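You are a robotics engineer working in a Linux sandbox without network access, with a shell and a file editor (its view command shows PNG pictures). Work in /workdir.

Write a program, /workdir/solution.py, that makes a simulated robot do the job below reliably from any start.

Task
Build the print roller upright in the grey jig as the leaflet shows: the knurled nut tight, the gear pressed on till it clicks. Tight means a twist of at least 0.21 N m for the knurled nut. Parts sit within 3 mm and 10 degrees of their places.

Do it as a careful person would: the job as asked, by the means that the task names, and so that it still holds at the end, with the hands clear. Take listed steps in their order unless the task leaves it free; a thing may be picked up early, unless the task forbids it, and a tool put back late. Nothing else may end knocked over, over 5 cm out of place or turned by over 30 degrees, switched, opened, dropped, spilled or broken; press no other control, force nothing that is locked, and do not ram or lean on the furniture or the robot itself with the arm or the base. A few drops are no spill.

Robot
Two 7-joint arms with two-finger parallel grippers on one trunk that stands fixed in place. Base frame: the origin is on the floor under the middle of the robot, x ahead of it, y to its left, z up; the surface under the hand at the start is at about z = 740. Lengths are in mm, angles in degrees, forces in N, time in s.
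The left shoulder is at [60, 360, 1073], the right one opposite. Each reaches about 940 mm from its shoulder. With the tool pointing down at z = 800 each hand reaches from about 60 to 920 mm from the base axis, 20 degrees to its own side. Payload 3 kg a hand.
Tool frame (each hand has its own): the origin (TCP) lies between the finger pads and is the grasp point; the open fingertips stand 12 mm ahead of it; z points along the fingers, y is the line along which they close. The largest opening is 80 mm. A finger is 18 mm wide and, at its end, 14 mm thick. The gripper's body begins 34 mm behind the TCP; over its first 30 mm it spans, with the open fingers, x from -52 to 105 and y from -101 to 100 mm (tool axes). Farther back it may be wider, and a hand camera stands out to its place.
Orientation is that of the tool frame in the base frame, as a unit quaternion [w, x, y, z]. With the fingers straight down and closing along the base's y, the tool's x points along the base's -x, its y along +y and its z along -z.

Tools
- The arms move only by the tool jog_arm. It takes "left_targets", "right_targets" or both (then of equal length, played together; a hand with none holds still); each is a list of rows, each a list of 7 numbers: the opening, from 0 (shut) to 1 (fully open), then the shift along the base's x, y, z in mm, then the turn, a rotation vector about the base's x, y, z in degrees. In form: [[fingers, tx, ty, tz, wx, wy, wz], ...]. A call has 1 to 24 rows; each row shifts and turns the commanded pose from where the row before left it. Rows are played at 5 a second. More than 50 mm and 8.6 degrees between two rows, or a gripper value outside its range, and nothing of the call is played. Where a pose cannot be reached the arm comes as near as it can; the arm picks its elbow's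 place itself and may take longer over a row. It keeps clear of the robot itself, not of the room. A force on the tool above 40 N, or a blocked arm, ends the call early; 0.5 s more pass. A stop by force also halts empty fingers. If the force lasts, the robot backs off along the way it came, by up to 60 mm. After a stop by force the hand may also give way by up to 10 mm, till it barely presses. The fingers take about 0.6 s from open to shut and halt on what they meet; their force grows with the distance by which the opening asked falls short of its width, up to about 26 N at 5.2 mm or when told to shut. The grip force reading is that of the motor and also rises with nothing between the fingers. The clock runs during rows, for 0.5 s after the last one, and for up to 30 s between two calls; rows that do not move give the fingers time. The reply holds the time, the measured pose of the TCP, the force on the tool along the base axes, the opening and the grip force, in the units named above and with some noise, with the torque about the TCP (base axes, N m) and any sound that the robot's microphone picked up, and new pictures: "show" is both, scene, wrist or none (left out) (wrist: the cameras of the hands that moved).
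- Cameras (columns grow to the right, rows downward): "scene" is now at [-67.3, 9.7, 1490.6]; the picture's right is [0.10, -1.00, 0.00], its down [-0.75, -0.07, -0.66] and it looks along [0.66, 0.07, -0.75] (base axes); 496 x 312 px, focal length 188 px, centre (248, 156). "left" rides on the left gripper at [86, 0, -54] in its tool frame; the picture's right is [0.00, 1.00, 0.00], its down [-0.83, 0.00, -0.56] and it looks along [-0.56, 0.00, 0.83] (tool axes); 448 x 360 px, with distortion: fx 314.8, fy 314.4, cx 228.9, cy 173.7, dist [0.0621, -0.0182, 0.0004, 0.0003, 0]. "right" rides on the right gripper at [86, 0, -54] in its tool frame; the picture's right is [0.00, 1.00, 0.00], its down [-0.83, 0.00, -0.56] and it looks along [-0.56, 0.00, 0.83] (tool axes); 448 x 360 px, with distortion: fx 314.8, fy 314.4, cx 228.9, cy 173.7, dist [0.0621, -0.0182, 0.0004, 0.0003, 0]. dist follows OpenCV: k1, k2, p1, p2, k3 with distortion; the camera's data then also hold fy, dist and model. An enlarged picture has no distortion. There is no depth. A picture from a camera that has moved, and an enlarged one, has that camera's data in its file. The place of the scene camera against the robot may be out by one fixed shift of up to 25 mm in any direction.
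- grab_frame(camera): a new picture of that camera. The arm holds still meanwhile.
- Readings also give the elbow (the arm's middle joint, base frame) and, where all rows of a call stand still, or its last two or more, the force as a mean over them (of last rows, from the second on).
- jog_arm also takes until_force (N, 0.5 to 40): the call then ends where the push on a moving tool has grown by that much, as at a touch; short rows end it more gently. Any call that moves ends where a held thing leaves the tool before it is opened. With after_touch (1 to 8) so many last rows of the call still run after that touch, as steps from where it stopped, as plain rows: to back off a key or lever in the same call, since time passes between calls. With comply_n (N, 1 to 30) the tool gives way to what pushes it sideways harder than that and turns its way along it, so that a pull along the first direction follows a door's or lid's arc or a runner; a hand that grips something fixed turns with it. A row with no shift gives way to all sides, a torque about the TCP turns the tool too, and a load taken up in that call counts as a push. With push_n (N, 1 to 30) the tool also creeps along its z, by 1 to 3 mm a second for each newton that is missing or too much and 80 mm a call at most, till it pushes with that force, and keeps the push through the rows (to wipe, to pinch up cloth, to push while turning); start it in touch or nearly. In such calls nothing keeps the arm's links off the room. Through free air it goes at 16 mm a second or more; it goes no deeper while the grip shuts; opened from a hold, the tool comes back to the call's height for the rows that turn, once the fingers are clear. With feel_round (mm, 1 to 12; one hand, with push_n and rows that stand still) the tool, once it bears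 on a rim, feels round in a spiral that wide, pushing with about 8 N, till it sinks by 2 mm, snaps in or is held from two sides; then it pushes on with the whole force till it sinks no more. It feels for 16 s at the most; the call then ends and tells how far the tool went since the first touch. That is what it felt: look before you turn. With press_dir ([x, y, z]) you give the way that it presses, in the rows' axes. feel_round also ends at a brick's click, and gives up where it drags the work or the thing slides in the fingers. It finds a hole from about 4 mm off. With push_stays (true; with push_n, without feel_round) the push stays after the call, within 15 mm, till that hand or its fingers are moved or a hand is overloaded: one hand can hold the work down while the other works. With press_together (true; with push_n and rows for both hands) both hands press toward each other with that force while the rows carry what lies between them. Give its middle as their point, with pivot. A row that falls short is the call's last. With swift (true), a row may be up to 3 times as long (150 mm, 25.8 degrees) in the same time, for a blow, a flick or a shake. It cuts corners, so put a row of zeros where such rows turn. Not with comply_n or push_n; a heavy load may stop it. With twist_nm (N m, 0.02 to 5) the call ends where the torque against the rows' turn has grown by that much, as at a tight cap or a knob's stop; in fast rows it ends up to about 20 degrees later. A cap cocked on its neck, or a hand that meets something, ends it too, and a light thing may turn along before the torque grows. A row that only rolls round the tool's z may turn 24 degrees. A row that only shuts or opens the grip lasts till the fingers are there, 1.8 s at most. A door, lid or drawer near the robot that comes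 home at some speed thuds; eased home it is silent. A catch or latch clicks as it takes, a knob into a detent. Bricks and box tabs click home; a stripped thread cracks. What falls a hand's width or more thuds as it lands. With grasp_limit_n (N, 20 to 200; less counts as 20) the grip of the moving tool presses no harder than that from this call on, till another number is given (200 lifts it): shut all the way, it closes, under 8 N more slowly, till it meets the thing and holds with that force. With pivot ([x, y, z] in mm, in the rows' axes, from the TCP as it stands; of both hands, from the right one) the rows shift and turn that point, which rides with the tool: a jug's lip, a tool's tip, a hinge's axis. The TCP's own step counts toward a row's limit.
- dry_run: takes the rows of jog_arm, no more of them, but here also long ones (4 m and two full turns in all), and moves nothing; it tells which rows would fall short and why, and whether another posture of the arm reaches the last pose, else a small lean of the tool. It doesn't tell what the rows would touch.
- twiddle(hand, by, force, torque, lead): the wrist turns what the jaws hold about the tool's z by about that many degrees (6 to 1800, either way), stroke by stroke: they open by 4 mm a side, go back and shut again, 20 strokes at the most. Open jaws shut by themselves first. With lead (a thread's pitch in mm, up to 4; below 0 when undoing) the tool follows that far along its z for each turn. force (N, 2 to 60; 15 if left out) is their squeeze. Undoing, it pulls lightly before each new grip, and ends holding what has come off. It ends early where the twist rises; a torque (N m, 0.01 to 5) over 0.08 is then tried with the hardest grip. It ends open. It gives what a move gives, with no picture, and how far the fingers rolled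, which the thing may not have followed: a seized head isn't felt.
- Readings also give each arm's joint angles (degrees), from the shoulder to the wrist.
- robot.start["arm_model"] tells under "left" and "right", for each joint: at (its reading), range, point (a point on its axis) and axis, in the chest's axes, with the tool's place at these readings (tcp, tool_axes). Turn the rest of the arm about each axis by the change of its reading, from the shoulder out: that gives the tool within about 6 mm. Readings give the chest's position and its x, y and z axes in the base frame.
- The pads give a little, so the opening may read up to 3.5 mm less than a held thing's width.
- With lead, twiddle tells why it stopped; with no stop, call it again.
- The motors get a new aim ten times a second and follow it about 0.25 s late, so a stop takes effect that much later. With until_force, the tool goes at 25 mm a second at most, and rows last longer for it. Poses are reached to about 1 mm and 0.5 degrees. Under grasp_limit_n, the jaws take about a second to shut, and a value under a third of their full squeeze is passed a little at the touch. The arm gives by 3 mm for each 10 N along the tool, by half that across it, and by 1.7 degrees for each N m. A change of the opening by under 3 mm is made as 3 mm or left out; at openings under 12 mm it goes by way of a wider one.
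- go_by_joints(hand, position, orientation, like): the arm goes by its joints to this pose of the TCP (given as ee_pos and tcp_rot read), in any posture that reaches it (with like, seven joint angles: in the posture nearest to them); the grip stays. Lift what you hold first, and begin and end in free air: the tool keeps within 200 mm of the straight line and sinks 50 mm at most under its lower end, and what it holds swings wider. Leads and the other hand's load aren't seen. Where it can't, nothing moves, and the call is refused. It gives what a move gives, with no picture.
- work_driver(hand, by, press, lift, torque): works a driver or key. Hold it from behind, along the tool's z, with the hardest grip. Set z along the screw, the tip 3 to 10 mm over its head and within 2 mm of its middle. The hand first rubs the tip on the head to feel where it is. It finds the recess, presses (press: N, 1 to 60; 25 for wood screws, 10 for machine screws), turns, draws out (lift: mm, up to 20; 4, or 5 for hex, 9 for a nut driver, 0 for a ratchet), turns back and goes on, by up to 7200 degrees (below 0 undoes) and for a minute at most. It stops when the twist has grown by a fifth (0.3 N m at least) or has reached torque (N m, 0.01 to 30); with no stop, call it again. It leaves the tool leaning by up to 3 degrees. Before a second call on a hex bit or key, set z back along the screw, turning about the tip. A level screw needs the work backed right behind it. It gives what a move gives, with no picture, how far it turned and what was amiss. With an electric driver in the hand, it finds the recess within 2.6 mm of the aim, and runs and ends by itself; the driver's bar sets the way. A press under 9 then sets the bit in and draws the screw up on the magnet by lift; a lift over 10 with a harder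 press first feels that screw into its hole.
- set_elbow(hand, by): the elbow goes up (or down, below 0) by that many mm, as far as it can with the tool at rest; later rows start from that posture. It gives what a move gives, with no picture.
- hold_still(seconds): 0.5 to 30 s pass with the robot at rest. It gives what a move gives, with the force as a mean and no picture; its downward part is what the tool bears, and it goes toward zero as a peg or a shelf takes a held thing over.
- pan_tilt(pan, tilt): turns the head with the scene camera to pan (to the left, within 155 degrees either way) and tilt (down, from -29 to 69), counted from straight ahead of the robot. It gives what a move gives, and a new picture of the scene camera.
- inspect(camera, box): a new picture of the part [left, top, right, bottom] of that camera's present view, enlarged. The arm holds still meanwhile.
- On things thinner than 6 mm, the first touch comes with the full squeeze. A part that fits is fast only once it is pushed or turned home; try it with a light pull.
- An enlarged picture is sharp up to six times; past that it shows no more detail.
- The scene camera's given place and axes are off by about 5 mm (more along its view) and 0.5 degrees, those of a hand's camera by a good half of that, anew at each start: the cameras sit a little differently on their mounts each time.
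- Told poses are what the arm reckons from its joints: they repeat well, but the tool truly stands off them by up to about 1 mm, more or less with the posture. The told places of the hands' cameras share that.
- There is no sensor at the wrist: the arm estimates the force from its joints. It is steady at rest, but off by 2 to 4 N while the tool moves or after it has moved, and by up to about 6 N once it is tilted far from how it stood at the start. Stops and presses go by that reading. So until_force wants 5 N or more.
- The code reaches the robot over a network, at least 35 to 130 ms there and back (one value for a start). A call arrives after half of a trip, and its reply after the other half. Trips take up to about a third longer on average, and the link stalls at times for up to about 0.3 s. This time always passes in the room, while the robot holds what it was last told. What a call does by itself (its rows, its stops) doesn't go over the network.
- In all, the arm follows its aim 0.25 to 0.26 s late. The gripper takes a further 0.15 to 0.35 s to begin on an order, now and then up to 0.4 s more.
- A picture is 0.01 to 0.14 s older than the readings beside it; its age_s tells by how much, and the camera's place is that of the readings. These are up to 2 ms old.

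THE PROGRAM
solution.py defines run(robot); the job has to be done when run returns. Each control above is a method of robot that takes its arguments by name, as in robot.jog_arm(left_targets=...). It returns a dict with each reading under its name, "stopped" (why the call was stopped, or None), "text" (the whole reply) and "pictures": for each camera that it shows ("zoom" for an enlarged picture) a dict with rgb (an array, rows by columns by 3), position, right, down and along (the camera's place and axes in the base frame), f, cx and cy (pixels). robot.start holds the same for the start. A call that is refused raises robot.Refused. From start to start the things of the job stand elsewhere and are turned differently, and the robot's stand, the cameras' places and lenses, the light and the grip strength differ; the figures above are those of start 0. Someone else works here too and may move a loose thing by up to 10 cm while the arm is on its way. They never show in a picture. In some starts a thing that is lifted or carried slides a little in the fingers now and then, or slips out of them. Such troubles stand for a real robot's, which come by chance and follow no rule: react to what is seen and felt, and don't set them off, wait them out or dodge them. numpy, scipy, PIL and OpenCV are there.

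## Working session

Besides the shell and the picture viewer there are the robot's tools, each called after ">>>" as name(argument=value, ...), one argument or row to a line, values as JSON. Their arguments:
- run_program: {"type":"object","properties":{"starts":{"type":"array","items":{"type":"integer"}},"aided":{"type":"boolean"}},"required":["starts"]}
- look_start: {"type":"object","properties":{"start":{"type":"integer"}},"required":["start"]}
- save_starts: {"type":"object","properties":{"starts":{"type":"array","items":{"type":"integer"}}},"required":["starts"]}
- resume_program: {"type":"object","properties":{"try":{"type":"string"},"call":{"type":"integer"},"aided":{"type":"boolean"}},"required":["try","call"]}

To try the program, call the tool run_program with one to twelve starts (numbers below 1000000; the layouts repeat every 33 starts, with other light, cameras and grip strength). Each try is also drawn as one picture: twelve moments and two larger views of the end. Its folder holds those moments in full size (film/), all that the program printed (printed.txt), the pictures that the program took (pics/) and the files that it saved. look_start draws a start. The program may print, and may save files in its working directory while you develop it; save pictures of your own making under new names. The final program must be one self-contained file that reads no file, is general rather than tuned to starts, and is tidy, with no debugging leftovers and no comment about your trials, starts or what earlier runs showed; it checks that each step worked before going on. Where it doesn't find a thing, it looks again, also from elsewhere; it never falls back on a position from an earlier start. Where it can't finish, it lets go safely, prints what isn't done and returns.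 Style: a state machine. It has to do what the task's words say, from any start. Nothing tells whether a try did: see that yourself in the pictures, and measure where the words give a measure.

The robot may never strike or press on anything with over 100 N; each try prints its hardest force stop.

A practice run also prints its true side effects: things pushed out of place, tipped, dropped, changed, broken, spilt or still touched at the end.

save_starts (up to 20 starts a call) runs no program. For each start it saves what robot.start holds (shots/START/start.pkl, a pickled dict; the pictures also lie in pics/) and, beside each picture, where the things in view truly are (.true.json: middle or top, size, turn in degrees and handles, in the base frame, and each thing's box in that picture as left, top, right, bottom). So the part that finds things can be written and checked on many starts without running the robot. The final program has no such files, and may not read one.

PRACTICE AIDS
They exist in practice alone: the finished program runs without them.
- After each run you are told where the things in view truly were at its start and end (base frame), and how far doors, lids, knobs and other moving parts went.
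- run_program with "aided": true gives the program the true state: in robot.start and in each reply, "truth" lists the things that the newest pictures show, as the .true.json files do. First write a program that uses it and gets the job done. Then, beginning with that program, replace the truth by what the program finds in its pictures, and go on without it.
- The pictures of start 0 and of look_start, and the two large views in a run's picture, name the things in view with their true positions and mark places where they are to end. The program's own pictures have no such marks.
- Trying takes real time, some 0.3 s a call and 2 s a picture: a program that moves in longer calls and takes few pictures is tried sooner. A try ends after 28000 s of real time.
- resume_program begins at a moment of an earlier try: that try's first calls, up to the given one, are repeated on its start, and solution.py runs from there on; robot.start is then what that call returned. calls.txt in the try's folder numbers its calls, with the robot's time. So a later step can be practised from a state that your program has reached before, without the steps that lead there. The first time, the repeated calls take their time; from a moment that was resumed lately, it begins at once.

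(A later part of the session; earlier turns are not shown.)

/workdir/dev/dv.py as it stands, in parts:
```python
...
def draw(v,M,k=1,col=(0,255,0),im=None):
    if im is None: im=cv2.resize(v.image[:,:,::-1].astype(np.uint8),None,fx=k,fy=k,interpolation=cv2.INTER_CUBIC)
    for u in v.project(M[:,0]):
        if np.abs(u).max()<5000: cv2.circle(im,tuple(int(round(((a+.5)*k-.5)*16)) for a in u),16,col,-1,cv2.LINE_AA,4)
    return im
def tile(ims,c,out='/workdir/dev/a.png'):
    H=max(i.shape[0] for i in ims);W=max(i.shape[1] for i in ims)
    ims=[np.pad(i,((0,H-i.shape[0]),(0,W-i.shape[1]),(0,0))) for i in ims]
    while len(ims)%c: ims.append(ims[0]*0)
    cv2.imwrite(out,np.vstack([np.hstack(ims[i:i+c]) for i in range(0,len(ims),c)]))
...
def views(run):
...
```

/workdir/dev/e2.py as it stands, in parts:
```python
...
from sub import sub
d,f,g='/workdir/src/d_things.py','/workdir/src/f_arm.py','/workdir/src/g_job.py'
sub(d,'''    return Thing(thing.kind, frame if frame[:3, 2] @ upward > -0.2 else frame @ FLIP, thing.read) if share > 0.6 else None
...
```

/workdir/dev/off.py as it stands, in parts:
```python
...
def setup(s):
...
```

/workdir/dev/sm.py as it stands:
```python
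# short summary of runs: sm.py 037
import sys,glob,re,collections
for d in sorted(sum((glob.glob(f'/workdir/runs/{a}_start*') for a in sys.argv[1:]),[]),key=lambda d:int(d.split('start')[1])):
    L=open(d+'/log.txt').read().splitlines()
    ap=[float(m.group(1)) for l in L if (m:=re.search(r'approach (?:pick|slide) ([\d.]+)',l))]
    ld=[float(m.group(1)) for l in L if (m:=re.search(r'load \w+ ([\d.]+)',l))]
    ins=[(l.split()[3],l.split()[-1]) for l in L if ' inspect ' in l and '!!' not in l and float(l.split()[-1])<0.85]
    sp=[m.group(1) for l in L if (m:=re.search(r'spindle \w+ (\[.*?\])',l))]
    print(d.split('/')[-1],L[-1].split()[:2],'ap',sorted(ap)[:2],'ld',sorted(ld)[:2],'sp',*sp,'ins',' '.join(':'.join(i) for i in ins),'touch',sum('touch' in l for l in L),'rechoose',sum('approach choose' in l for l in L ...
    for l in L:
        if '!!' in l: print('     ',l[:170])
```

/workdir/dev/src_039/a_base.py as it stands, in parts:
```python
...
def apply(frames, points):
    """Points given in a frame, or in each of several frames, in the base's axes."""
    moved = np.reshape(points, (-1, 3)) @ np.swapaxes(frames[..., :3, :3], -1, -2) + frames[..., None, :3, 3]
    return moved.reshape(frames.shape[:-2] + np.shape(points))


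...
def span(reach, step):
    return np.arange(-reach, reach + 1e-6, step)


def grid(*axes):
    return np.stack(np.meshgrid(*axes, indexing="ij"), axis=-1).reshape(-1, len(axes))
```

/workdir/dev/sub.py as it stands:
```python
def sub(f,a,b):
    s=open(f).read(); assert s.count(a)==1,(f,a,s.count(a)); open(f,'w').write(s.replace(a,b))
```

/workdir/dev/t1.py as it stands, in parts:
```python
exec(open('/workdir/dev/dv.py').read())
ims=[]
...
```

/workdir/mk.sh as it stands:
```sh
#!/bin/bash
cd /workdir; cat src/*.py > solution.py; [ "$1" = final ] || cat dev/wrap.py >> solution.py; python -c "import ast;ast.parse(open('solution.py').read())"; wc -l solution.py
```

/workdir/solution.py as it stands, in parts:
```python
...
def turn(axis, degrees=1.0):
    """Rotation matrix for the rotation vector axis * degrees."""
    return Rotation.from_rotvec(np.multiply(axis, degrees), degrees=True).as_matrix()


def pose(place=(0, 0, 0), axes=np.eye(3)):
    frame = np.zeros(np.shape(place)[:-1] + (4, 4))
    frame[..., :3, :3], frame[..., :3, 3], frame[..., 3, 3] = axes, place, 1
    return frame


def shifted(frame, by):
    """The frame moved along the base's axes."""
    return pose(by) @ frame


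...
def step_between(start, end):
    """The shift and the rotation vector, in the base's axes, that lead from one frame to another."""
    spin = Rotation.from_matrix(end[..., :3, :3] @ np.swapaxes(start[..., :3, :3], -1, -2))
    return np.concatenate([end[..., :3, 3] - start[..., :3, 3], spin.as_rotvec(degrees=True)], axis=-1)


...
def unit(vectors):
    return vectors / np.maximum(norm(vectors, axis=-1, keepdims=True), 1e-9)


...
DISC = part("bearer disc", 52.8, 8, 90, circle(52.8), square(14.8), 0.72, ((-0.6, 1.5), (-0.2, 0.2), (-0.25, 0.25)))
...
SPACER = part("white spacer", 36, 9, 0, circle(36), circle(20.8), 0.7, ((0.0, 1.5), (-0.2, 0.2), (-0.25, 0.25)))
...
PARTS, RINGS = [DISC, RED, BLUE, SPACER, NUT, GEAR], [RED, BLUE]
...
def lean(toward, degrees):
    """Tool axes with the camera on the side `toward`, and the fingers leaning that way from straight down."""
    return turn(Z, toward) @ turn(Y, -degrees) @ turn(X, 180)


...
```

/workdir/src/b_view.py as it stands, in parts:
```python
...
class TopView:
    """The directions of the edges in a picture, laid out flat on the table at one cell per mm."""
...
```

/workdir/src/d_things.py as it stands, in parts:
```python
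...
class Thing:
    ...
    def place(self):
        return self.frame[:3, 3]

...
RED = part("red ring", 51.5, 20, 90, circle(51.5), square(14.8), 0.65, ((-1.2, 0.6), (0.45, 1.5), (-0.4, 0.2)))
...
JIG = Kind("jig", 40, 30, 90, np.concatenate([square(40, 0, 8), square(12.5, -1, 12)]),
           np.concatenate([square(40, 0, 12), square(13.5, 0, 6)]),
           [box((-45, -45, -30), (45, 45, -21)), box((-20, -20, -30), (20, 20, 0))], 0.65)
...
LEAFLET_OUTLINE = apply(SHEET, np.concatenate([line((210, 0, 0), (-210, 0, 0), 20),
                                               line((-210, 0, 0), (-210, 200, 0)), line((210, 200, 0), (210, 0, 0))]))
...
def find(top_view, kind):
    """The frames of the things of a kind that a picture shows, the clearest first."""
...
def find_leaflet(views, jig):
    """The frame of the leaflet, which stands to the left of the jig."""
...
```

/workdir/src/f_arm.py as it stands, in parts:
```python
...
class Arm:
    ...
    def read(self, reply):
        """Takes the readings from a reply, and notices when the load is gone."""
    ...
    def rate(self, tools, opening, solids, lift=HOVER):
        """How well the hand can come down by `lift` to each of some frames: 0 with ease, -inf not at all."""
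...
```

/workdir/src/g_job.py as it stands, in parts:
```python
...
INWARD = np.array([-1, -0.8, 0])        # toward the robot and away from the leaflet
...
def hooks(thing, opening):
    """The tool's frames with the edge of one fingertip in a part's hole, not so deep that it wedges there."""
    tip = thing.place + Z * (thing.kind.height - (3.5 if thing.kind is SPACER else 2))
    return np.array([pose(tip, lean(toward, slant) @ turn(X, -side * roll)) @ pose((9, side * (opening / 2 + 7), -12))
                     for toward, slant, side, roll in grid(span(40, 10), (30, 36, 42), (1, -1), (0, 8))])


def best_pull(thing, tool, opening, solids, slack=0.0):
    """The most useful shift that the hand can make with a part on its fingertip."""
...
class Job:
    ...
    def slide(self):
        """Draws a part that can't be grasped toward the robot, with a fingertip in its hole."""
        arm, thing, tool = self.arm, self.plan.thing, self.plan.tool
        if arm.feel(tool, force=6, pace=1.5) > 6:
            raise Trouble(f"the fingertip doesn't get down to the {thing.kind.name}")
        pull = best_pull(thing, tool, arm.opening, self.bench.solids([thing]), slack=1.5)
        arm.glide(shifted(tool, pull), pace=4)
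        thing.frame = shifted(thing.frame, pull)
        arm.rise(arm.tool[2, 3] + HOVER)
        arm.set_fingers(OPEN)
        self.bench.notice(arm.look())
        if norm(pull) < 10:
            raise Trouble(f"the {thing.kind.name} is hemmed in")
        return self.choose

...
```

```bash
cd /workdir; cat > dev/x_exp.py <<'E'

def run(robot):
    np.set_printoptions(precision=1, suppress=True)
    r=robot.start
    print(r['left_ee_pos'],r['left_contact_force'],r['left_width'])
    def truth():
        t=robot.grab_frame(camera="left")["truth"]+robot.grab_frame(camera="scene")["truth"]
        print([(x['centre'],x['yaw'],x['tilt']) for x in t if x["name"].startswith("white sp") and x["centre"][0]>800])
    truth()
    op=round(r["left_width"]/5)*5/80
    r=robot.jog_arm(left_targets=[[op,0,0,17.5,0,0,0]]*4); truth()
    r=robot.jog_arm(left_targets=[[1,0,0,0,0,0,0]]*4); truth()
    robot.hold_still(seconds=.7); truth()
E
cat src/*.py dev/x_exp.py > solution.py
```

```text
(no output)
```

>>> resume_program(
  try="051_start52",
  call=56,
  aided=true,
)

```text
start 52: the program ran to its end; ended at 185 s after 11 calls; force stops 0; side effects: none; picture: runs/053_start52/film.png
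truly, at the start (base frame, mm): square spindle middle [813.0, 420.0, 769.0], turned 0.0 degrees; bearer disc middle [626.0, 340.0, 744.0], turned -98.0 degrees; red print ring middle [437.0, 211.0, 750.0], turned 38.0 degrees; white spacer middle [380.0, 324.0, 744.0], turned -114.0 degrees; blue print ring middle [923.0, 196.0, 750.0], turned 99.0 degrees; white spacer middle [541.0, 318.0, 744.0], turned 119.0 degrees; red print ring middle [761.0, 356.0, 750.0], turned -145.0 degrees; white spacer middle [940.0, 371.0, 744.0], turned -34.0 degrees; blue print ring middle [707.0, 271.0, 750.0], turned -172.0 degrees; bearer disc middle [660.0, 178.0, 744.0], turned 20.0 degrees; knurled nut middle [724.0, 88.0, 746.0], turned -119.0 degrees; black drive gear middle [535.0, 528.0, 745.0], turned 172.0 degrees
truly, at the end (base frame, mm): square spindle middle [813.0, 420.0, 769.0], turned 0.0 degrees; bearer disc middle [626.0, 340.0, 744.0], turned -98.0 degrees; red print ring middle [437.0, 211.0, 750.0], turned 38.0 degrees; white spacer middle [380.0, 324.0, 744.0], turned -114.0 degrees; blue print ring middle [602.0, 45.0, 750.0], turned 99.0 degrees; white spacer middle [541.0, 318.0, 744.0], turned 119.0 degrees; red print ring middle [761.0, 356.0, 750.0], turned -145.0 degrees; white spacer middle [898.0, 195.0, 744.0], turned -54.0 degrees; blue print ring middle [707.0, 271.0, 750.0], turned -172.0 degrees; bearer disc middle [660.0, 178.0, 744.0], turned 20.0 degrees; knurled nut middle [724.0, 88.0, 746.0], turned -119.0 degrees; black drive gear middle [535.0, 528.0, 745.0], turned 172.0 degrees; feed table middle [1037.0, 233.0, 757.0], turned 0.0 degrees; yellow delivery plate middle [1037.0, 325.0, 758.0], turned 0.0 degrees; leaflet middle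 [842.0, 568.0, 873.0], turned 1.0 degrees
[908.5, 231.9, 763.3] [1.4, 3.7, 10.3] 74.6
[([900.0, 196.0, 744.0], -54.0, 0), ([900.0, 196.0, 744.0], -54.0, 0)]
[([898.0, 195.0, 744.0], -54.0, 0), ([898.0, 195.0, 744.0], -54.0, 0)]
[([898.0, 195.0, 744.0], -54.0, 0), ([898.0, 195.0, 744.0], -54.0, 0)]
[([898.0, 195.0, 744.0], -54.0, 0), ([898.0, 195.0, 744.0], -54.0, 0)]
```

```bash
cd /workdir; cat > dev/x_exp.py <<'E'

def run(robot):
    np.set_printoptions(precision=1, suppress=True)
    r=robot.start
    def truth():
        t=robot.grab_frame(camera="scene")["truth"]
        print(r['left_ee_pos'],r['left_contact_force'],[(x['centre'],x['yaw'],x['tilt']) for x in t if x["name"].startswith("white sp") and x["centre"][0]>800])
    truth()
    op=round(r["left_width"]/5)*5/80
    st=(np.array([933.8,326.2,760.5])+[-25.9,-96.6,0]-r['left_ee_pos'])/26
    for n in (4,4,5,4,4,5):
        r=robot.jog_arm(left_targets=[[op,*st,0,0,0]]*n); truth()
E
cat src/*.py dev/x_exp.py > solution.py
```

```text
(no output)
```

>>> resume_program(
  try="051_start52",
  call=54,
  aided=true,
)

```text
start 52: the program ran to its end; ended at 183 s after 13 calls; force stops 0; side effects: pr gap2 is still touched; picture: runs/054_start52/film.png
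truly, at the start (base frame, mm): square spindle middle [813.0, 420.0, 769.0], turned 0.0 degrees; bearer disc middle [626.0, 340.0, 744.0], turned -98.0 degrees; red print ring middle [437.0, 211.0, 750.0], turned 38.0 degrees; white spacer middle [380.0, 324.0, 744.0], turned -114.0 degrees; blue print ring middle [923.0, 196.0, 750.0], turned 99.0 degrees; white spacer middle [541.0, 318.0, 744.0], turned 119.0 degrees; red print ring middle [761.0, 356.0, 750.0], turned -145.0 degrees; white spacer middle [940.0, 371.0, 744.0], turned -34.0 degrees; blue print ring middle [707.0, 271.0, 750.0], turned -172.0 degrees; bearer disc middle [660.0, 178.0, 744.0], turned 20.0 degrees; knurled nut middle [724.0, 88.0, 746.0], turned -119.0 degrees; black drive gear middle [535.0, 528.0, 745.0], turned 172.0 degrees
truly, at the end (base frame, mm): square spindle middle [813.0, 420.0, 769.0], turned 0.0 degrees; bearer disc middle [626.0, 340.0, 744.0], turned -98.0 degrees; red print ring middle [437.0, 211.0, 750.0], turned 38.0 degrees; white spacer middle [380.0, 324.0, 744.0], turned -114.0 degrees; blue print ring middle [602.0, 45.0, 750.0], turned 99.0 degrees; white spacer middle [541.0, 318.0, 744.0], turned 119.0 degrees; red print ring middle [761.0, 356.0, 750.0], turned -145.0 degrees; white spacer middle [901.0, 197.0, 744.0], turned -54.0 degrees; blue print ring middle [707.0, 271.0, 750.0], turned -172.0 degrees; bearer disc middle [660.0, 178.0, 744.0], turned 20.0 degrees; knurled nut middle [724.0, 88.0, 746.0], turned -119.0 degrees; black drive gear middle [535.0, 528.0, 745.0], turned 172.0 degrees; feed table middle [1037.0, 233.0, 757.0], turned 0.0 degrees; yellow delivery plate middle [1037.0, 325.0, 758.0], turned 0.0 degrees; low bronze bearing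 middle [1137.0, 190.0, 749.0], turned -3.0 degrees; tall white bearing middle [1191.0, 256.0, 759.0], turned 6.0 degrees
[933.8, 326.8, 763.6] [1.5, 0.8, 6.8] [([925.0, 290.0, 744.0], -54.0, 0)]
[929.5, 313.3, 763.8] [2.1, 3.5, 8.5] [([921.0, 277.0, 744.0], -54.0, 0)]
[926.0, 298.3, 763.5] [1.1, 2.6, 8.2] [([917.0, 262.0, 744.0], -54.0, 0)]
[921.4, 280.4, 763.3] [1.4, 2.9, 9.6] [([913.0, 244.0, 744.0], -54.0, 0)]
[917.0, 265.5, 763.4] [2.6, 3.4, 9.2] [([909.0, 230.0, 744.0], -54.0, 0)]
[913.9, 250.2, 763.4] [1.3, 4.0, 9.8] [([906.0, 215.0, 744.0], -54.0, 0)]
[908.4, 232.1, 763.3] [3.1, 3.4, 10.3] [([901.0, 197.0, 744.0], -54.0, 0)]
```

```bash
cd /workdir; cat > dev/e1.py <<'E'
import sys; sys.path.insert(0,'/workdir/dev')
from sub import sub
g='/workdir/src/g_job.py'
sub(g,'''    """The tool's frames with the edge of one fingertip in a part's hole, not so deep that it wedges there."""
    tip = thing.place + Z * (thing.kind.height - (3.5 if thing.kind is SPACER else 2))
''','''    """The tool's frames with the edge of one fingertip in a round hole, or behind a square one, where it would wedge."""
    tip = thing.place + Z * (thing.kind.height - 3) - unit(INWARD) * (17 if thing.kind in (DISC, *RINGS) else 0)
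''')
sub(g,'''toward the robot, with a fingertip in its hole."""''','''toward the robot, with a fingertip on it."""''')
E
python dev/e1.py
cat > dev/x_exp.py <<'E'

def run(robot):
    np.set_printoptions(precision=1, suppress=True)
    def tool(r):
        w,*xyz=r["left_tcp_rot"]; return pose(r["left_ee_pos"], Rotation.from_quat([*xyz,w]).as_matrix())
    S=[robot.start]
    op=75/80
    def glide(goal,n,**k):
        st=step_between(tool(S[0]),goal)/n
        S[0]=robot.jog_arm(left_targets=[[op,*st]]*n,**k); return (S[0]["stopped"] or '')[:20]
    def truth():
        t=robot.grab_frame(camera="left")["truth"]
        return [x for x in t if x["name"].startswith("red print") and x["centre"][0]>700][0]
    for toward,slant,roll,depth,way in [(40,42,8,3,195),(40,42,0,3,180),(40,36,8,1.5,195),(40,30,0,4.5,195)]:
        c=np.array(truth()['centre'],float); c[2]=750
        T=pose(c+Z*(10-depth)-unit(INWARD)*17,lean(toward,slant)@turn(X,roll))@pose((9,-(op*40+7),-12))
        glide(shifted(T,15*Z),12)
        s=glide(T,10,until_force=6); T1=tool(S[0])
        pull=turn(Z,way)@X*25
        glide(shifted(T,pull),7); T2=tool(S[0]); f=S[0]['left_contact_force']; t0=truth()
        glide(shifted(T2,12*Z),3); t=truth()
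        print(toward,slant,roll,depth,s,'err',(T1-T)[:3,3],(T2-T)[2,3].round(1),'pull',pull[:2],'moved',np.array(t['centre'])-c,t['yaw'],t0['tilt'],f)
E
cat src/*.py dev/x_exp.py > solution.py; cat dev/off.py | head -60
```

```text
# offline planner check on all layouts with a fake robot
from dv import *
NM={'bearer':DISC,'red print':RED,'blue print':BLUE,'white sp':SPACER,'knurled':NUT,'black dr':GEAR,'square sp':SPINDLE}
def layout(s):
    th={}
    for c in ['scene','left','right']:
        for t in json.load(open(f'/workdir/shots/{s}/pics/000_{c}.true.json'))['things']: th[(t['name'],tuple(t['centre']))]=t
    return list(th.values())
class R: 
    class Refused(Exception): pass
def setup(s):
    r=R(); r.start=pickle.load(open(f'/workdir/shots/{s}/start.pkl','rb')); j=Job(r); b=j.bench
    for t in layout(s):
        c=np.array(t['centre'])
        for n,k in NM.items():
            if t['name'].startswith(n): b.things.append(Thing(k,pose((*c[:2],TABLE+k.height),turn(Z,t['yaw']))))
        if t['name']=='leaflet': b.leaflet=nudged(pose(c,turn(Z,t['yaw'])),(0,-95,-133,0,0,0))
    b.cradle=b.of_kind(SPINDLE)[0].frame; b.jig=shifted(b.cradle,(2,-135,1))
    if b.leaflet is None: b.leaflet=shifted(b.cradle,(0,45,-29))
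    for a in(j.left,j.right): a.tool=a.rest; a.posture=a.chain.postures(a.rest[None])[0]
    j.arm=j.left
    return j
def travel(self,goal,solids):
    G[:]=[self,goal,solids]; t0=time.time(); r=self.route(goal,solids); self.posture=r[-1]; self.tool=goal; LOG.append((len(r),time.time()-t0))
Arm.travel=travel; LOG=[]; G=[]
if __name__=='__main__':
  for s in map(int,sys.argv[1:]) if sys.argv[1:] else range(33):
    j=setup(s); b=j.bench; out=[]; t0=time.time(); LOG.clear()
    try:
        sides=(90,-90,0); tools = np.array([b.jig @ pose(45 * Z, lean(toward, SLANT)) @ pose(-30 * Z) for toward in sides])
        b.toward = sides[np.argmax(j.left.rate(tools, OPEN, b.solids(), lift=130) - [0, 0.3, 3])]; out.append(f'side{b.toward}')
        for h in(110,30,110): j.go(j.left,j.over_jig(h))
        while b.built<12 and len(out)<30:
            p=next((p for p in j.plans() if p.mark>-np.inf),None)
            if p is None: raise Trouble(f'no plan {BUILD[b.built].name} {[t.place for t in b.of_kind(BUILD[b.built])]}')
            a=p.arm; k=p.thing.kind; j.go(a,shifted(p.tool,Z*HOVER)); q=a.chain.solve(p.tool[None],a.posture[None])[0]
            room=gaps(b.solids([p.thing]),padded(p.tool,hand_points(p.opening))).min()
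            if p.purpose=='slide':
                th=p.thing; pull=best_pull(th,p.tool,p.opening,b.solids([th])); out.append(f'{b.built}:SLIDE {k.name[:3]}{th.place[:2]} o{p.opening} az{heading(p.tool[:,0]):.0f} m{p.mark:.0f} j4={q[3]:.0f} {pull}'); th.frame=shifted(th.frame,pull); continue
            b.things.remove(p.thing); f=inv(p.tool)@squared(p.thing,p.tool).frame; a.load=Thing(k,nudged(f,(0,0,0,-np.degrees(np.arcsin(f[1,2])),0,0))); assert abs(a.load.frame[1,2])<0.1,a.load.frame
            d=f"[az{heading(p.tool[:,0]):.0f} l{np.degrees(np.arcsin(p.tool[2,0])):.0f} r{np.degrees(np.arcsin(-p.tool[2,1])):.0f} gap{room:.0f} j4={q[3]:.0f} m{p.mark:.0f}]"
            if p.purpose=='mount':
                seat=b.seat(b.built); free=20 if k is SPINDLE else 930+k.height-seat[2,3]
                j.go(a,shifted(seat,Z*(free+25))@inv(a.load.frame)); a.load=None; b.built+=1
                if k is SPINDLE:
                    out.append(f'spindle m{p.mark:.0f}'); a.tool=a.tool@pose((20,0,-50)); a.posture=a.chain.solve(a.tool[None],a.posture[None])[0]
                elif room<3 or q[3]<45: out.append('!'+k.name[:3]+d)
                j.go(a,j.over_jig(TIP+35,20))
            else:
                t=j.free_place(); j.go(a,shifted(t,Z*HOVER)); b.things.append(Thing(k,t@a.load.frame)); a.load=None
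                out.append(f"{b.built}:{a.side[0]}-{k.name[:3]}{p.thing.place[:2].astype(int)}"+d)
        j.withdraw()
    except Trouble as e: out.append(f'FAIL@{b.built} {e} {G[0].tool[:3,3]} {G[0].posture} -> {G[1][:3,3]} {G[1][:3,0]} {G[1][:3,2]}'); pickle.dump((G[0].posture,G[0].tool,G[1],G[2]),open(f'/tmp/fail{s}.pkl','wb'))
    print(s,f'{time.time()-t0:.0f}s',f'{max([0]+[l[1] for l in LOG]):.1f}',' '.join(out),flush=True)
```

>>> resume_program(
  try="051_start72",
  call=70,
  aided=true,
)

```text
start 72: the program ran to its end; ended at 245 s after 28 calls; force stops 0; side effects: none; picture: runs/055_start72/film.png
truly, at the start (base frame, mm): square spindle middle [713.0, 320.0, 769.0], turned 0.0 degrees; bearer disc middle [326.0, -29.0, 744.0], turned 166.0 degrees; red print ring middle [519.0, 116.0, 750.0], turned 150.0 degrees; white spacer middle [478.0, 409.0, 744.0], turned 60.0 degrees; blue print ring middle [418.0, 57.0, 750.0], turned -48.0 degrees; white spacer middle [666.0, 36.0, 744.0], turned 1.0 degrees; red print ring middle [943.0, 306.0, 750.0], turned -111.0 degrees; white spacer middle [834.0, 188.0, 744.0], turned -11.0 degrees; blue print ring middle [825.0, 109.0, 750.0], turned 138.0 degrees; bearer disc middle [389.0, 173.0, 744.0], turned -85.0 degrees; knurled nut middle [748.0, 6.0, 746.0], turned 12.0 degrees; black drive gear middle [625.0, 257.0, 745.0], turned 108.0 degrees
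truly, at the end (base frame, mm): square spindle middle [713.0, 320.0, 769.0], turned 0.0 degrees; bearer disc middle [326.0, -29.0, 744.0], turned 166.0 degrees; red print ring middle [519.0, 116.0, 750.0], turned 150.0 degrees; white spacer middle [478.0, 409.0, 744.0], turned 60.0 degrees; blue print ring middle [418.0, 57.0, 750.0], turned -48.0 degrees; white spacer middle [666.0, 36.0, 744.0], turned 1.0 degrees; red print ring middle [868.0, 291.0, 750.0], turned -110.0 degrees; white spacer middle [475.0, 270.0, 744.0], turned 62.0 degrees; blue print ring middle [598.0, -81.0, 750.0], turned 138.0 degrees; bearer disc middle [389.0, 173.0, 744.0], turned -85.0 degrees; knurled nut middle [748.0, 6.0, 746.0], turned 12.0 degrees; black drive gear middle [625.0, 257.0, 745.0], turned 108.0 degrees; yellow delivery plate middle [937.0, 225.0, 758.0], turned 0.0 degrees; leaflet middle [756.0, 479.0, 873.0], turned -1.0 degrees; feed table middle [937.0, 133.0, 757.0], turned 0.0 degrees; tall white bearing middle [1037.0, 156.0, 759.0], turned -1.0 degrees
40 42 8 3  err [-3.9 -0.4  4. ] 3.5 pull [-24.1  -6.5] moved [-16.  -4.   0.] -111.0 0 [1.9, 2.2, 3.0]
40 42 0 3 stopped in row 9 (le err [ 0.8 -0.6  7.3] 2.7 pull [-25.   0.] moved [-10.   0.   0.] -110.0 0 [2.7, -2.6, 2.9]
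40 36 8 1.5  err [ 0.3 -0.   2.4] 2.3 pull [-24.1  -6.5] moved [-25.  -6.   0.] -110.0 0 [3.0, -1.7, 3.3]
40 30 0 4.5 stopped in row 10 (l err [ 0.6 -0.6  4.7] 4.2 pull [-24.1  -6.5] moved [-24.  -5.   0.] -110.0 0 [2.0, -1.0, 4.6]
```

```bash
cd /workdir/dev; timeout 500 python off.py 6; cat > t2.py <<'E'
from off import *
j=setup(6); b=j.bench; b.leaflet=pose((755.1,378.4,740),turn(Z,-1.8))
th=[t for t in b.things if t.kind is RED and t.place[0]>900][0]
b.things=[t for t in b.things if t.place[0]<800 or t is th]
solids=b.solids([th])
for name,off in [('hole',(0,0,0))]+[(a,turn(Z,a)@X*17) for a in (-90,-60,-30,0,40,90,135,180)]:
    res=[]
    for opening in (25,45,60,75):
        tip=th.place+Z*7+off
        ways=grid(span(40, 10), (30, 36, 42), (1, -1), (0, 8))
        tools=np.array([pose(tip, lean(t, s) @ turn(X, -side * r)) @ pose((9, side * (opening / 2 + 7), -12)) for t,s,side,r in ways])
        pulls=np.array([best_pull(th,t,opening,solids) for t in tools]); g=pulls@INWARD
        m=j.left.rate(tools,opening,solids)-np.where(g>15,24-g/12,np.inf); i=m.argmax(); res.append((round(m[i],1),opening,ways[i].tolist(),pulls[i].round().tolist(),int((m>-np.inf).sum())))
    print(name,max(res))
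E
timeout 400 python t2.py
```

```text
6 53s 0.3 side90 0:l-whi[834 188][az0 l15 r-0 gap11 j4=70 m-6] 0:l-blu[825 109][az0 l15 r-0 gap12 j4=63 m-6] spindle m-9 FAIL@6 no plan red ring [array([943., 306., 750.])] [715. 165. 965.] [ 24.99  41.45   1.83  75.1  -36.44  85.34 -53.15] -> [715. 165. 965.] [0.   0.77 0.64] [ 0.    0.64 -0.77]
hole (np.float64(-16.9), 75, [40.0, 42.0, -1.0, 8.0], [-97.0, -26.0, 0.0], 2)
-90 (np.float64(-15.1), 45, [20.0, 42.0, -1.0, 8.0], [-97.0, -26.0, 0.0], 7)
-60 (np.float64(-17.1), 75, [40.0, 42.0, -1.0, 0.0], [-100.0, 0.0, 0.0], 4)
-30 (np.float64(-29.1), 75, [40.0, 42.0, -1.0, 0.0], [-87.0, -23.0, 0.0], 2)
0 (np.float64(-inf), 75, [-40.0, 30.0, 1.0, 0.0], [0.0, 0.0, 0.0], 0)
40 (np.float64(-inf), 75, [-40.0, 30.0, 1.0, 0.0], [0.0, 0.0, 0.0], 0)
90 (np.float64(-30.3), 45, [10.0, 42.0, 1.0, 0.0], [-100.0, 0.0, 0.0], 1)
135 (np.float64(-15.6), 25, [20.0, 42.0, 1.0, 0.0], [-97.0, -26.0, 0.0], 7)
180 (np.float64(-14.6), 75, [40.0, 42.0, -1.0, 8.0], [-97.0, -26.0, 0.0], 13)
```

```bash
cd /workdir; cat > dev/x_exp.py <<'E'

def run(robot):
    np.set_printoptions(precision=1, suppress=True)
    def tool(r):
        w,*xyz=r["left_tcp_rot"]; return pose(r["left_ee_pos"], Rotation.from_quat([*xyz,w]).as_matrix())
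    S=[robot.start]
    def glide(goal,n,**k):
        st=step_between(tool(S[0]),goal)/n
        S[0]=robot.jog_arm(left_targets=[[op,*st]]*n,**k); return (S[0]["stopped"] or '')[:20]
    def truth():
        t=robot.grab_frame(camera="left")["truth"]+robot.grab_frame(camera="scene")["truth"]
        return [x for x in t if x["name"].startswith("red print") and x["centre"][0]>700][0]
    op=45/80
    for toward,slant,roll,depth,off,r,way,L in [(20,42,8,3,-90,17,195,40),(20,42,8,3,180,14,195,25),(20,36,0,4.5,180,14,180,25),(20,30,0,4.5,0,17,0,25),(20,30,0,4.5,180,20,180,25),(10,30,0,3,90,17,0,25),(10,30,8,4,-90,17,180,25)]:
        c=np.array(truth()['centre'],float); c[2]=750
        T=pose(c+Z*(10-depth)+turn(Z,off)@X*r,lean(toward,slant)@turn(X,roll))@pose((9,-(op*40+7),-12))
        glide(shifted(T,15*Z),12)
        for _ in range(2): s=glide(T,10,until_force=6); T1=tool(S[0])
        pull=turn(Z,way)@X*L
        glide(shifted(T,pull),7); T2=tool(S[0]); f=S[0]['left_contact_force']; t0=truth()
        glide(shifted(T2,12*Z),3); t=truth()
        print(depth,off,r,s[:4],'err',(T1-T)[:3,3],(T2-T)[2,3].round(1),'pull',pull[:2],'moved',np.array(t['centre'])-c,t['yaw'],'tilt',t0['tilt'],f,S[0]['left_contact_force'])
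        if t['tilt']>5: break
E
cat src/*.py dev/x_exp.py > solution.py
```

```text
(no output)
```

>>> resume_program(
  try="051_start72",
  call=70,
  aided=true,
)

```text
start 72: the program ran to its end; ended at 289 s after 77 calls; force stops 0; side effects: none; picture: runs/056_start72/film.png
truly, at the start (base frame, mm): square spindle middle [713.0, 320.0, 769.0], turned 0.0 degrees; bearer disc middle [326.0, -29.0, 744.0], turned 166.0 degrees; red print ring middle [519.0, 116.0, 750.0], turned 150.0 degrees; white spacer middle [478.0, 409.0, 744.0], turned 60.0 degrees; blue print ring middle [418.0, 57.0, 750.0], turned -48.0 degrees; white spacer middle [666.0, 36.0, 744.0], turned 1.0 degrees; red print ring middle [943.0, 306.0, 750.0], turned -111.0 degrees; white spacer middle [834.0, 188.0, 744.0], turned -11.0 degrees; blue print ring middle [825.0, 109.0, 750.0], turned 138.0 degrees; bearer disc middle [389.0, 173.0, 744.0], turned -85.0 degrees; knurled nut middle [748.0, 6.0, 746.0], turned 12.0 degrees; black drive gear middle [625.0, 257.0, 745.0], turned 108.0 degrees
truly, at the end (base frame, mm): square spindle middle [713.0, 320.0, 769.0], turned 0.0 degrees; bearer disc middle [326.0, -29.0, 744.0], turned 166.0 degrees; red print ring middle [519.0, 116.0, 750.0], turned 150.0 degrees; white spacer middle [478.0, 409.0, 744.0], turned 60.0 degrees; blue print ring middle [418.0, 57.0, 750.0], turned -48.0 degrees; white spacer middle [666.0, 36.0, 744.0], turned 1.0 degrees; red print ring middle [832.0, 289.0, 750.0], turned -112.0 degrees; white spacer middle [475.0, 270.0, 744.0], turned 62.0 degrees; blue print ring middle [598.0, -81.0, 750.0], turned 138.0 degrees; bearer disc middle [389.0, 173.0, 744.0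], turned -85.0 degrees; knurled nut middle [748.0, 6.0, 746.0], turned 12.0 degrees; black drive gear middle [625.0, 257.0, 745.0], turned 108.0 degrees; yellow delivery plate middle [937.0, 225.0, 758.0], turned 0.0 degrees; leaflet middle [766.0, 491.0, 873.0], turned 0.0 degrees; feed table middle [937.0, 133.0, 757.0], turned 0.0 degrees; tall white bearing middle [1037.0, 156.0, 759.0], turned -1.0 degrees
3 -90 17  err [-0.   0.4  3.9] 3.6 pull [-38.6 -10.4] moved [-38. -10.   0.] -111.0 tilt 0 [4.4, 1.2, 7.4] [-0.1, 0.8, -4.5]
3 180 14 stop err [ 0.3 -0.3  4. ] 4.0 pull [-24.1  -6.5] moved [-24.  -7.   0.] -111.0 tilt 0 [-1.0, 1.8, 5.4] [-1.3, 0.6, -2.7]
4.5 180 14 stop err [-0.1  0.   4.8] 4.5 pull [-25.   0.] moved [-26.   0.   0.] -111.0 tilt 0 [4.0, 0.7, 3.8] [0.9, 0.5, -4.2]
4.5 0 17 stop err [0.3 0.1 4.9] 4.8 pull [25.  0.] moved [23.  1.  0.] -111.0 tilt 0 [-5.0, 0.7, 6.3] [-1.4, -0.4, -2.3]
4.5 180 20 stop err [0.  0.1 4.9] 4.4 pull [-25.   0.] moved [-24.  -1.   0.] -111.0 tilt 0 [2.7, 0.9, 3.5] [0.1, 1.5, -4.1]
3 90 17 stop err [ 0.4 -1.3 14. ] 3.2 pull [25.  0.] moved [3. 0. 0.] -111.0 tilt 8 [-3.6, -1.5, 1.1] [-1.0, -0.8, -5.2]
4 -90 17 stop err [-0.  -0.9  5.3] 5.1 pull [-25.   0.] moved [-25.   0.   0.] -112.0 tilt 0 [2.5, -2.4, 6.8] [-0.1, -1.8, -3.6]
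```

```bash
cd /workdir; cat > dev/e1.py <<'E'
import sys; sys.path.insert(0,'/workdir/dev')
from sub import sub
g='/workdir/src/g_job.py'
sub(g,'''    """The tool's frames with the edge of one fingertip in a round hole, or behind a square one, where it would wedge."""
    tip = thing.place + Z * (thing.kind.height - 3) - unit(INWARD) * (17 if thing.kind in (DISC, *RINGS) else 0)
''','''    """The tool's frames with a fingertip's edge in a round hole, or short of a square one, in which it would wedge."""
    tip = thing.place + (-15 if thing.kind in (DISC, *RINGS) else 0, 0, thing.kind.height - 3)
''')
E
python dev/e1.py; cd dev; (timeout 560 python off.py 6 0 > /tmp/o1 &  timeout 560 python off.py 19 26 > /tmp/o2; wait); cat /tmp/o1 /tmp/o2; cd ..; ./mk.sh
```

```text
6 121s 0.9 side90 0:l-whi[834 188][az0 l15 r-0 gap11 j4=70 m-6] 0:l-blu[825 109][az0 l15 r-0 gap12 j4=63 m-6] 0:SLIDE red[943. 306.] o75 az40 m-14 j4=52 [-96.59 -25.88   0.  ] 0:l-red[846 280][az0 l15 r-0 gap10 j4=71 m-6] spindle m-9
0 98s 3.6 side-90 0:l-blu[878 150][az10 l28 r-0 gap12 j4=54 m-7] 0:SLIDE whi[871. 250.] o60 az30 m-25 j4=50 [-86.6 -50.    0. ] 0:l-whi[784 199][az90 l0 r-0 gap9 j4=73 m-6] spindle m-16 6:l-red[658 202][az0 l0 r-0 gap14 j4=109 m-6]
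19 114s 0.9 side90 0:l-blu[923 196][az0 l40 r-0 gap12 j4=45 m-9] 0:SLIDE whi[940. 371.] o75 az-20 m-17 j4=41 [-50.  -86.6   0. ] 0:l-whi[890 284][az0 l15 r-0 gap12 j4=46 m-7] spindle m-19 6:l-red[761 356][az90 l0 r-0 gap9 j4=87 m-6] 8:l-blu[707 271][az40 l0 r-0 gap12 j4=101 m-6]
26 103s 2.8 side-90 0:l-red[816  29][az0 l15 r-0 gap10 j4=50 m-6] spindle m-9 7:SLIDE whi[935. 276.] o75 az-40 m-30 j4=48 [-28.28 -28.28   0.  ] 7:SLIDE whi[906.72 247.72] o75 az30 m-25 j4=54 [-70.   0.   0.] 7:l-whi[836 247][az-60 l15 r-0 gap6 j4=63 m-10] 9:l-bea[694 211][az90 l0 r-0 gap14 j4=101 m-6]
1489 solution.py
```

>>> run_program(
  starts=[105,138,85],
)

```text
start 105: the program ran to its end; ended at 1046 s after 425 calls; force stops 0; side effects: none; picture: runs/057_start105/film.png
truly, at the start (base frame, mm): square spindle middle [713.0, 320.0, 769.0], turned 0.0 degrees; bearer disc middle [326.0, -29.0, 744.0], turned 166.0 degrees; red print ring middle [519.0, 115.0, 750.0], turned 150.0 degrees; white spacer middle [478.0, 409.0, 744.0], turned 60.0 degrees; blue print ring middle [418.0, 56.0, 750.0], turned -48.0 degrees; white spacer middle [666.0, 36.0, 744.0], turned 1.0 degrees; red print ring middle [943.0, 306.0, 750.0], turned -111.0 degrees; white spacer middle [834.0, 187.0, 744.0], turned -11.0 degrees; blue print ring middle [825.0, 109.0, 750.0], turned 138.0 degrees; bearer disc middle [389.0, 173.0, 744.0], turned -85.0 degrees; knurled nut middle [748.0, 6.0, 746.0], turned 12.0 degrees; black drive gear middle [625.0, 257.0, 745.0], turned 108.0 degrees; leaflet middle [759.0, 475.0, 873.0], turned -2.0 degrees
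truly, at the end (base frame, mm): square spindle middle [715.0, 185.0, 840.0], turned 1.0 degrees; bearer disc middle [715.0, 185.0, 895.0], turned 89.0 degrees; red print ring middle [715.0, 185.0, 794.0], turned -179.0 degrees; blue print ring middle [715.0, 185.0, 823.0], turned -89.0 degrees; red print ring middle [715.0, 185.0, 852.0], turned 0.0 degrees; blue print ring middle [715.0, 185.0, 881.0], turned 179.0 degrees; bearer disc middle [715.0, 185.0, 780.0], turned -89.0 degrees; knurled nut middle [715.0, 185.0, 905.0], turned -22.0 degrees; black drive gear middle [715.0, 185.0, 921.0], turned 106.0 degrees
pick: the blue ring slipped out of the fingers
The print roller is built.

start 138: the program ran to its end; ended at 955 s after 402 calls; force stops 0; side effects: none; picture: runs/057_start138/film.png
truly, at the start (base frame, mm): square spindle middle [713.0, 320.0, 769.0], turned 0.0 degrees; bearer disc middle [326.0, -29.0, 744.0], turned 166.0 degrees; red print ring middle [519.0, 116.0, 750.0], turned 150.0 degrees; white spacer middle [478.0, 409.0, 744.0], turned 60.0 degrees; blue print ring middle [418.0, 57.0, 750.0], turned -48.0 degrees; white spacer middle [666.0, 36.0, 744.0], turned 1.0 degrees; red print ring middle [943.0, 306.0, 750.0], turned -111.0 degrees; white spacer middle [834.0, 188.0, 744.0], turned -11.0 degrees; blue print ring middle [825.0, 109.0, 750.0], turned 138.0 degrees; bearer disc middle [389.0, 173.0, 744.0], turned -85.0 degrees; knurled nut middle [748.0, 6.0, 746.0], turned 12.0 degrees; black drive gear middle [625.0, 257.0, 745.0], turned 108.0 degrees; leaflet middle [759.0, 475.0, 873.0], turned -2.0 degrees
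truly, at the end (base frame, mm): square spindle middle [715.0, 185.0, 840.0], turned 1.0 degrees; bearer disc middle [715.0, 185.0, 895.0], turned 87.0 degrees; red print ring middle [715.0, 185.0, 794.0], turned -179.0 degrees; blue print ring middle [715.0, 185.0, 881.0], turned -93.0 degrees; red print ring middle [715.0, 185.0, 852.0], turned -2.0 degrees; blue print ring middle [715.0, 185.0, 823.0], turned 179.0 degrees; bearer disc middle [715.0, 185.0, 780.0], turned -90.0 degrees; knurled nut middle [715.0, 185.0, 905.0], turned -32.0 degrees; black drive gear middle [715.0, 185.0, 921.0], turned 106.0 degrees
The print roller is built.

start 85: the program ran to its end; ended at 1035 s after 434 calls; force stops 0; side effects: none; picture: runs/057_start85/film.png
truly, at the start (base frame, mm): square spindle middle [813.0, 420.0, 769.0], turned 0.0 degrees; bearer disc middle [626.0, 340.0, 744.0], turned -98.0 degrees; red print ring middle [437.0, 211.0, 750.0], turned 38.0 degrees; white spacer middle [380.0, 324.0, 744.0], turned -114.0 degrees; blue print ring middle [923.0, 196.0, 750.0], turned 99.0 degrees; white spacer middle [541.0, 318.0, 744.0], turned 119.0 degrees; red print ring middle [761.0, 356.0, 750.0], turned -145.0 degrees; white spacer middle [940.0, 371.0, 744.0], turned -34.0 degrees; blue print ring middle [707.0, 271.0, 750.0], turned -172.0 degrees; bearer disc middle [660.0, 178.0, 744.0], turned 20.0 degrees; knurled nut middle [724.0, 88.0, 746.0], turned -119.0 degrees; black drive gear middle [535.0, 528.0, 745.0], turned 172.0 degrees
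truly, at the end (base frame, mm): square spindle middle [815.0, 285.0, 840.0], turned 1.0 degrees; bearer disc middle [815.0, 284.0, 895.0], turned 87.0 degrees; red print ring middle [815.0, 284.0, 794.0], turned 0.0 degrees; blue print ring middle [815.0, 284.0, 823.0], turned 90.0 degrees; red print ring middle [815.0, 284.0, 852.0], turned 179.0 degrees; blue print ring middle [815.0, 285.0, 881.0], turned -92.0 degrees; bearer disc middle [815.0, 284.0, 780.0], turned 0.0 degrees; knurled nut middle [815.0, 285.0, 905.0], turned -137.0 degrees; black drive gear middle [535.0, 528.0, 745.0], turned 172.0 degrees
mount: the bearer disc slipped out of the fingers
pick: the fingers don't get down beside the bearer disc
approach: the bearer disc isn't where it was
pick: the blue ring slipped out of the fingers
No hand can get at the gear.
Not done: gear
```

```bash
cd /workdir; python dev/sm.py 057 | grep -v refused; for d in runs/057_*; do echo $d; grep -A6 "approach slide" $d/log.txt | grep -v travel | cut -c1-170; done
```

```text
057_start85 ['434', '1035s'] ap [0.88, 0.91] ld [0.82, 0.83] sp [0.95, 0.9] ins 1:0.81 touch 2 rechoose 0 tw 7 6 heard ['thud']
      101 264s !! travel the bearer disc slipped out of the fingers
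      118 295s !! approach the bearer disc isn't where it was
057_start105 ['425', '1046s'] ap [0.81, 0.91] ld [0.82, 0.85] sp [0.6, 0.83] ins 1:0.77 touch 2 rechoose 0 tw 7 6 heard ['snap']
057_start138 ['402', '955s'] ap [0.92, 0.94] ld [0.85, 0.85] sp [0.93, 0.77] ins  touch 2 rechoose 0 tw 7 6 heard ['snap']
runs/057_start105
92 251s   approach slide 1.0 [944.3 305.7 750. ] az-20.7 up[ 0.   0.  57.3] 
94 258s     jog_arm {'until_force': 6} {'stopped': 'stopped in row 15 (left hand): touch'} [898.4, 334.2, 779.9] [-1.6, 0.5, 1.8] [-0.25, -0.02, -0.11]
95 260s     feel 3.7 [898.2 334.6 780.1]
101 271s choose 0 approach ('red ring', 'left', 'set aside', -6.3, '[847.7 279.8 756.4] az0.0 up[ 14.8  -0.  -55.3]') 12 4.1
106 284s   approach pick 0.96 [847.5 280.5 750. ] az-20.2 up[ 0.   0.  57.3] 
107 287s     feel 1.3 [848.  281.  755.3]
runs/057_start138
70 197s   approach slide 0.92 [943.8 305.5 750. ] az-20.6 up[ 0.   0.  57.3] 
72 204s     jog_arm {'until_force': 6} {'stopped': 'stopped in row 15 (left hand): touch'} [897.8, 334.1, 780.4] [3.9, -1.7, 0.0] [-0.06, 0.06, 0.38]
73 205s     feel 3.9 [897.7 334.4 780.3]
79 216s choose 0 approach ('red ring', 'left', 'set aside', -6.3, '[847.2 279.6 756.4] az0.0 up[ 14.8  -0.  -55.3]') 12 3.9
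84 229s   approach pick 0.99 [846.5 280.6 750. ] az-20.7 up[ 0.   0.  57.3] 
85 232s     feel 1.0 [845.6 280.3 756.1]
runs/057_start85
50 147s   approach slide 1.0 [939.8 371.1 744.5] az0.0 up[ 0.   0.  57.3] 
52 154s     feel 1.2 [926.7 329.1 759.9]
58 165s choose 0 approach ('white spacer', 'left', 'set aside', -7.2, '[893.4 286.4 756.4] az0.0 up[ 14.8  -0.  -55.3]') 12 6.0
63 178s   approach pick 1.0 [893.5 286.3 744.5] az0.0 up[ 0.   0.  57.3] 
64 181s     feel 1.1 [893.6 287.3 755.9]
65 183s     grip 34.6 [-3.3  0.7 11.1]
```

```bash
cd /workdir; grep -h survey runs/057_start85/log.txt runs/051_start52/log.txt runs/036_start19/log.txt | cut -c1-420; tail -12 runs/057_start85/log.txt | cut -c1-250; cat > dev/t1.py <<'E'
exec(open('/workdir/dev/dv.py').read())
V=[v for v in views('057_start85') if v.n<=24]
jig=next(f for v in reversed(V) for f in find(TopView(v),JIG)); L=find_leaflet(V,jig); print(L)
tile([draw(v,apply(L,LEAFLET_OUTLINE)) for v in V],3)
E
python dev/t1.py
```

```text
22 39s survey [814.6 286.2 770. ] az-0.5 up[ 0.   0.  57.3] [762.2 473.4 740. ] az1.2 up[ 0.   0.  57.3] [('whi', [380, 323]), ('knu', [723, 89]), ('blu', [921, 196]), ('spi', [811, 420]), ('bea', [625, 341]), ('bea', [658, 180]), ('red', [760, 356]), ('red', [436, 212]), ('blu', [706, 272]), ('whi', [938, 372]), ('whi', [539, 319]), ('gea', [534, 529])] 20.6
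24 34s survey [818.2 284.8 770. ] az-0.2 up[ 0.   0.  57.3] [844.2 472.8 740. ] az1.2 up[ 0.   0.  57.3] [('whi', [378, 325]), ('blu', [924, 194]), ('whi', [941, 370]), ('spi', [814, 418]), ('bea', [627, 340]), ('bea', [661, 178]), ('red', [763, 356]), ('red', [439, 211]), ('blu', [708, 270]), ('whi', [542, 318]), ('knu', [725, 88]), ('gea', [537, 527])] 25.9
22 36s survey [814.6 285.2 770. ] az-0.6 up[ 0.   0.  57.3] [844.6 473.2 740. ] az1.2 up[ 0.   0.  57.3] [('bea', [625, 341]), ('bea', [658, 179]), ('red', [760, 356]), ('red', [436, 213]), ('blu', [705, 271]), ('whi', [539, 319]), ('whi', [938, 370]), ('gea', [535, 529]), ('blu', [920, 195]), ('spi', [812, 420]), ('knu', [722, 89]), ('whi', [381, 323])] 24.4
413 997s     travel left 2 [815.  284.7 912.9] [  2  48   4  68  -4  63 -82] [-1  0  2  0 -1  0  1] 0.1
415 1000s     jog_arm {'twist_nm': 0.3} {'stopped': 'stopped in row 3 (left hand): the torque grew by the amount asked'} [815.0, 284.3, 913.0] [-2.1, 0.3, 1.6] [0.0, -0.02, 0.06]
417 1003s     travel left 2 [815.  284.5 912.9] [  2  48   4  68  -4  63 -82] [-1  0  2  0 -2  0  1] 0.1
419 1006s     jog_arm {'twist_nm': 0.35} {'stopped': 'stopped in row 4 (left hand): the torque grew by the amount asked'} [815.0, 284.3, 913.0] [-1.3, 0.7, -0.1] [-0.19, 0.06, -0.01]
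421 1009s     travel left 2 [814.7 284.2 912.9] [  2  48   5  68  -4  63 -82] [-1  0  2  0 -2  0  1] 0.1
423 1012s     jog_arm {'twist_nm': 0.35} {'stopped': 'stopped in row 4 (left hand): the torque grew by the amount asked'} [815.1, 285.3, 913.0] [-1.5, -0.5, 0.5] [0.05, 0.12, -0.01]
425 1015s     travel left 2 [815.  284.6 912.7] [  2  48   5  68  -4  63 -82] [-1  0  2  0 -2  0  1] 0.1
427 1018s     jog_arm {'twist_nm': 0.4} {'stopped': 'stopped in row 5 (left hand): the torque grew by the amount asked'} [815.2, 285.2, 912.9] [-1.7, 0.6, 1.4] [0.05, 0.02, 0.06]
431 1024s     travel left 2 [814.7 264.3 964.7] [ 18  57  -3  48 -34  86 -67] [ 0  0 -1  0  0  0  0] 0.1
433 1026s   inspect 11 [814.9 285.  905.5] az90.0 up[ 0.   0.  57.3] 0.94
433 1026s choose 11 give_up None 1 5.8
434 1035s     travel left 2 [ 399.7  279.9 1099.6] [ 12 -37   1 149   0  68 -77] [1 0 0 0 0 0 0] 0.1
[[  1.    -0.02   0.   762.24]
 [  0.02   1.     0.   473.41]
 [  0.     0.     1.   740.  ]
 [  0.     0.     0.     1.  ]]
```

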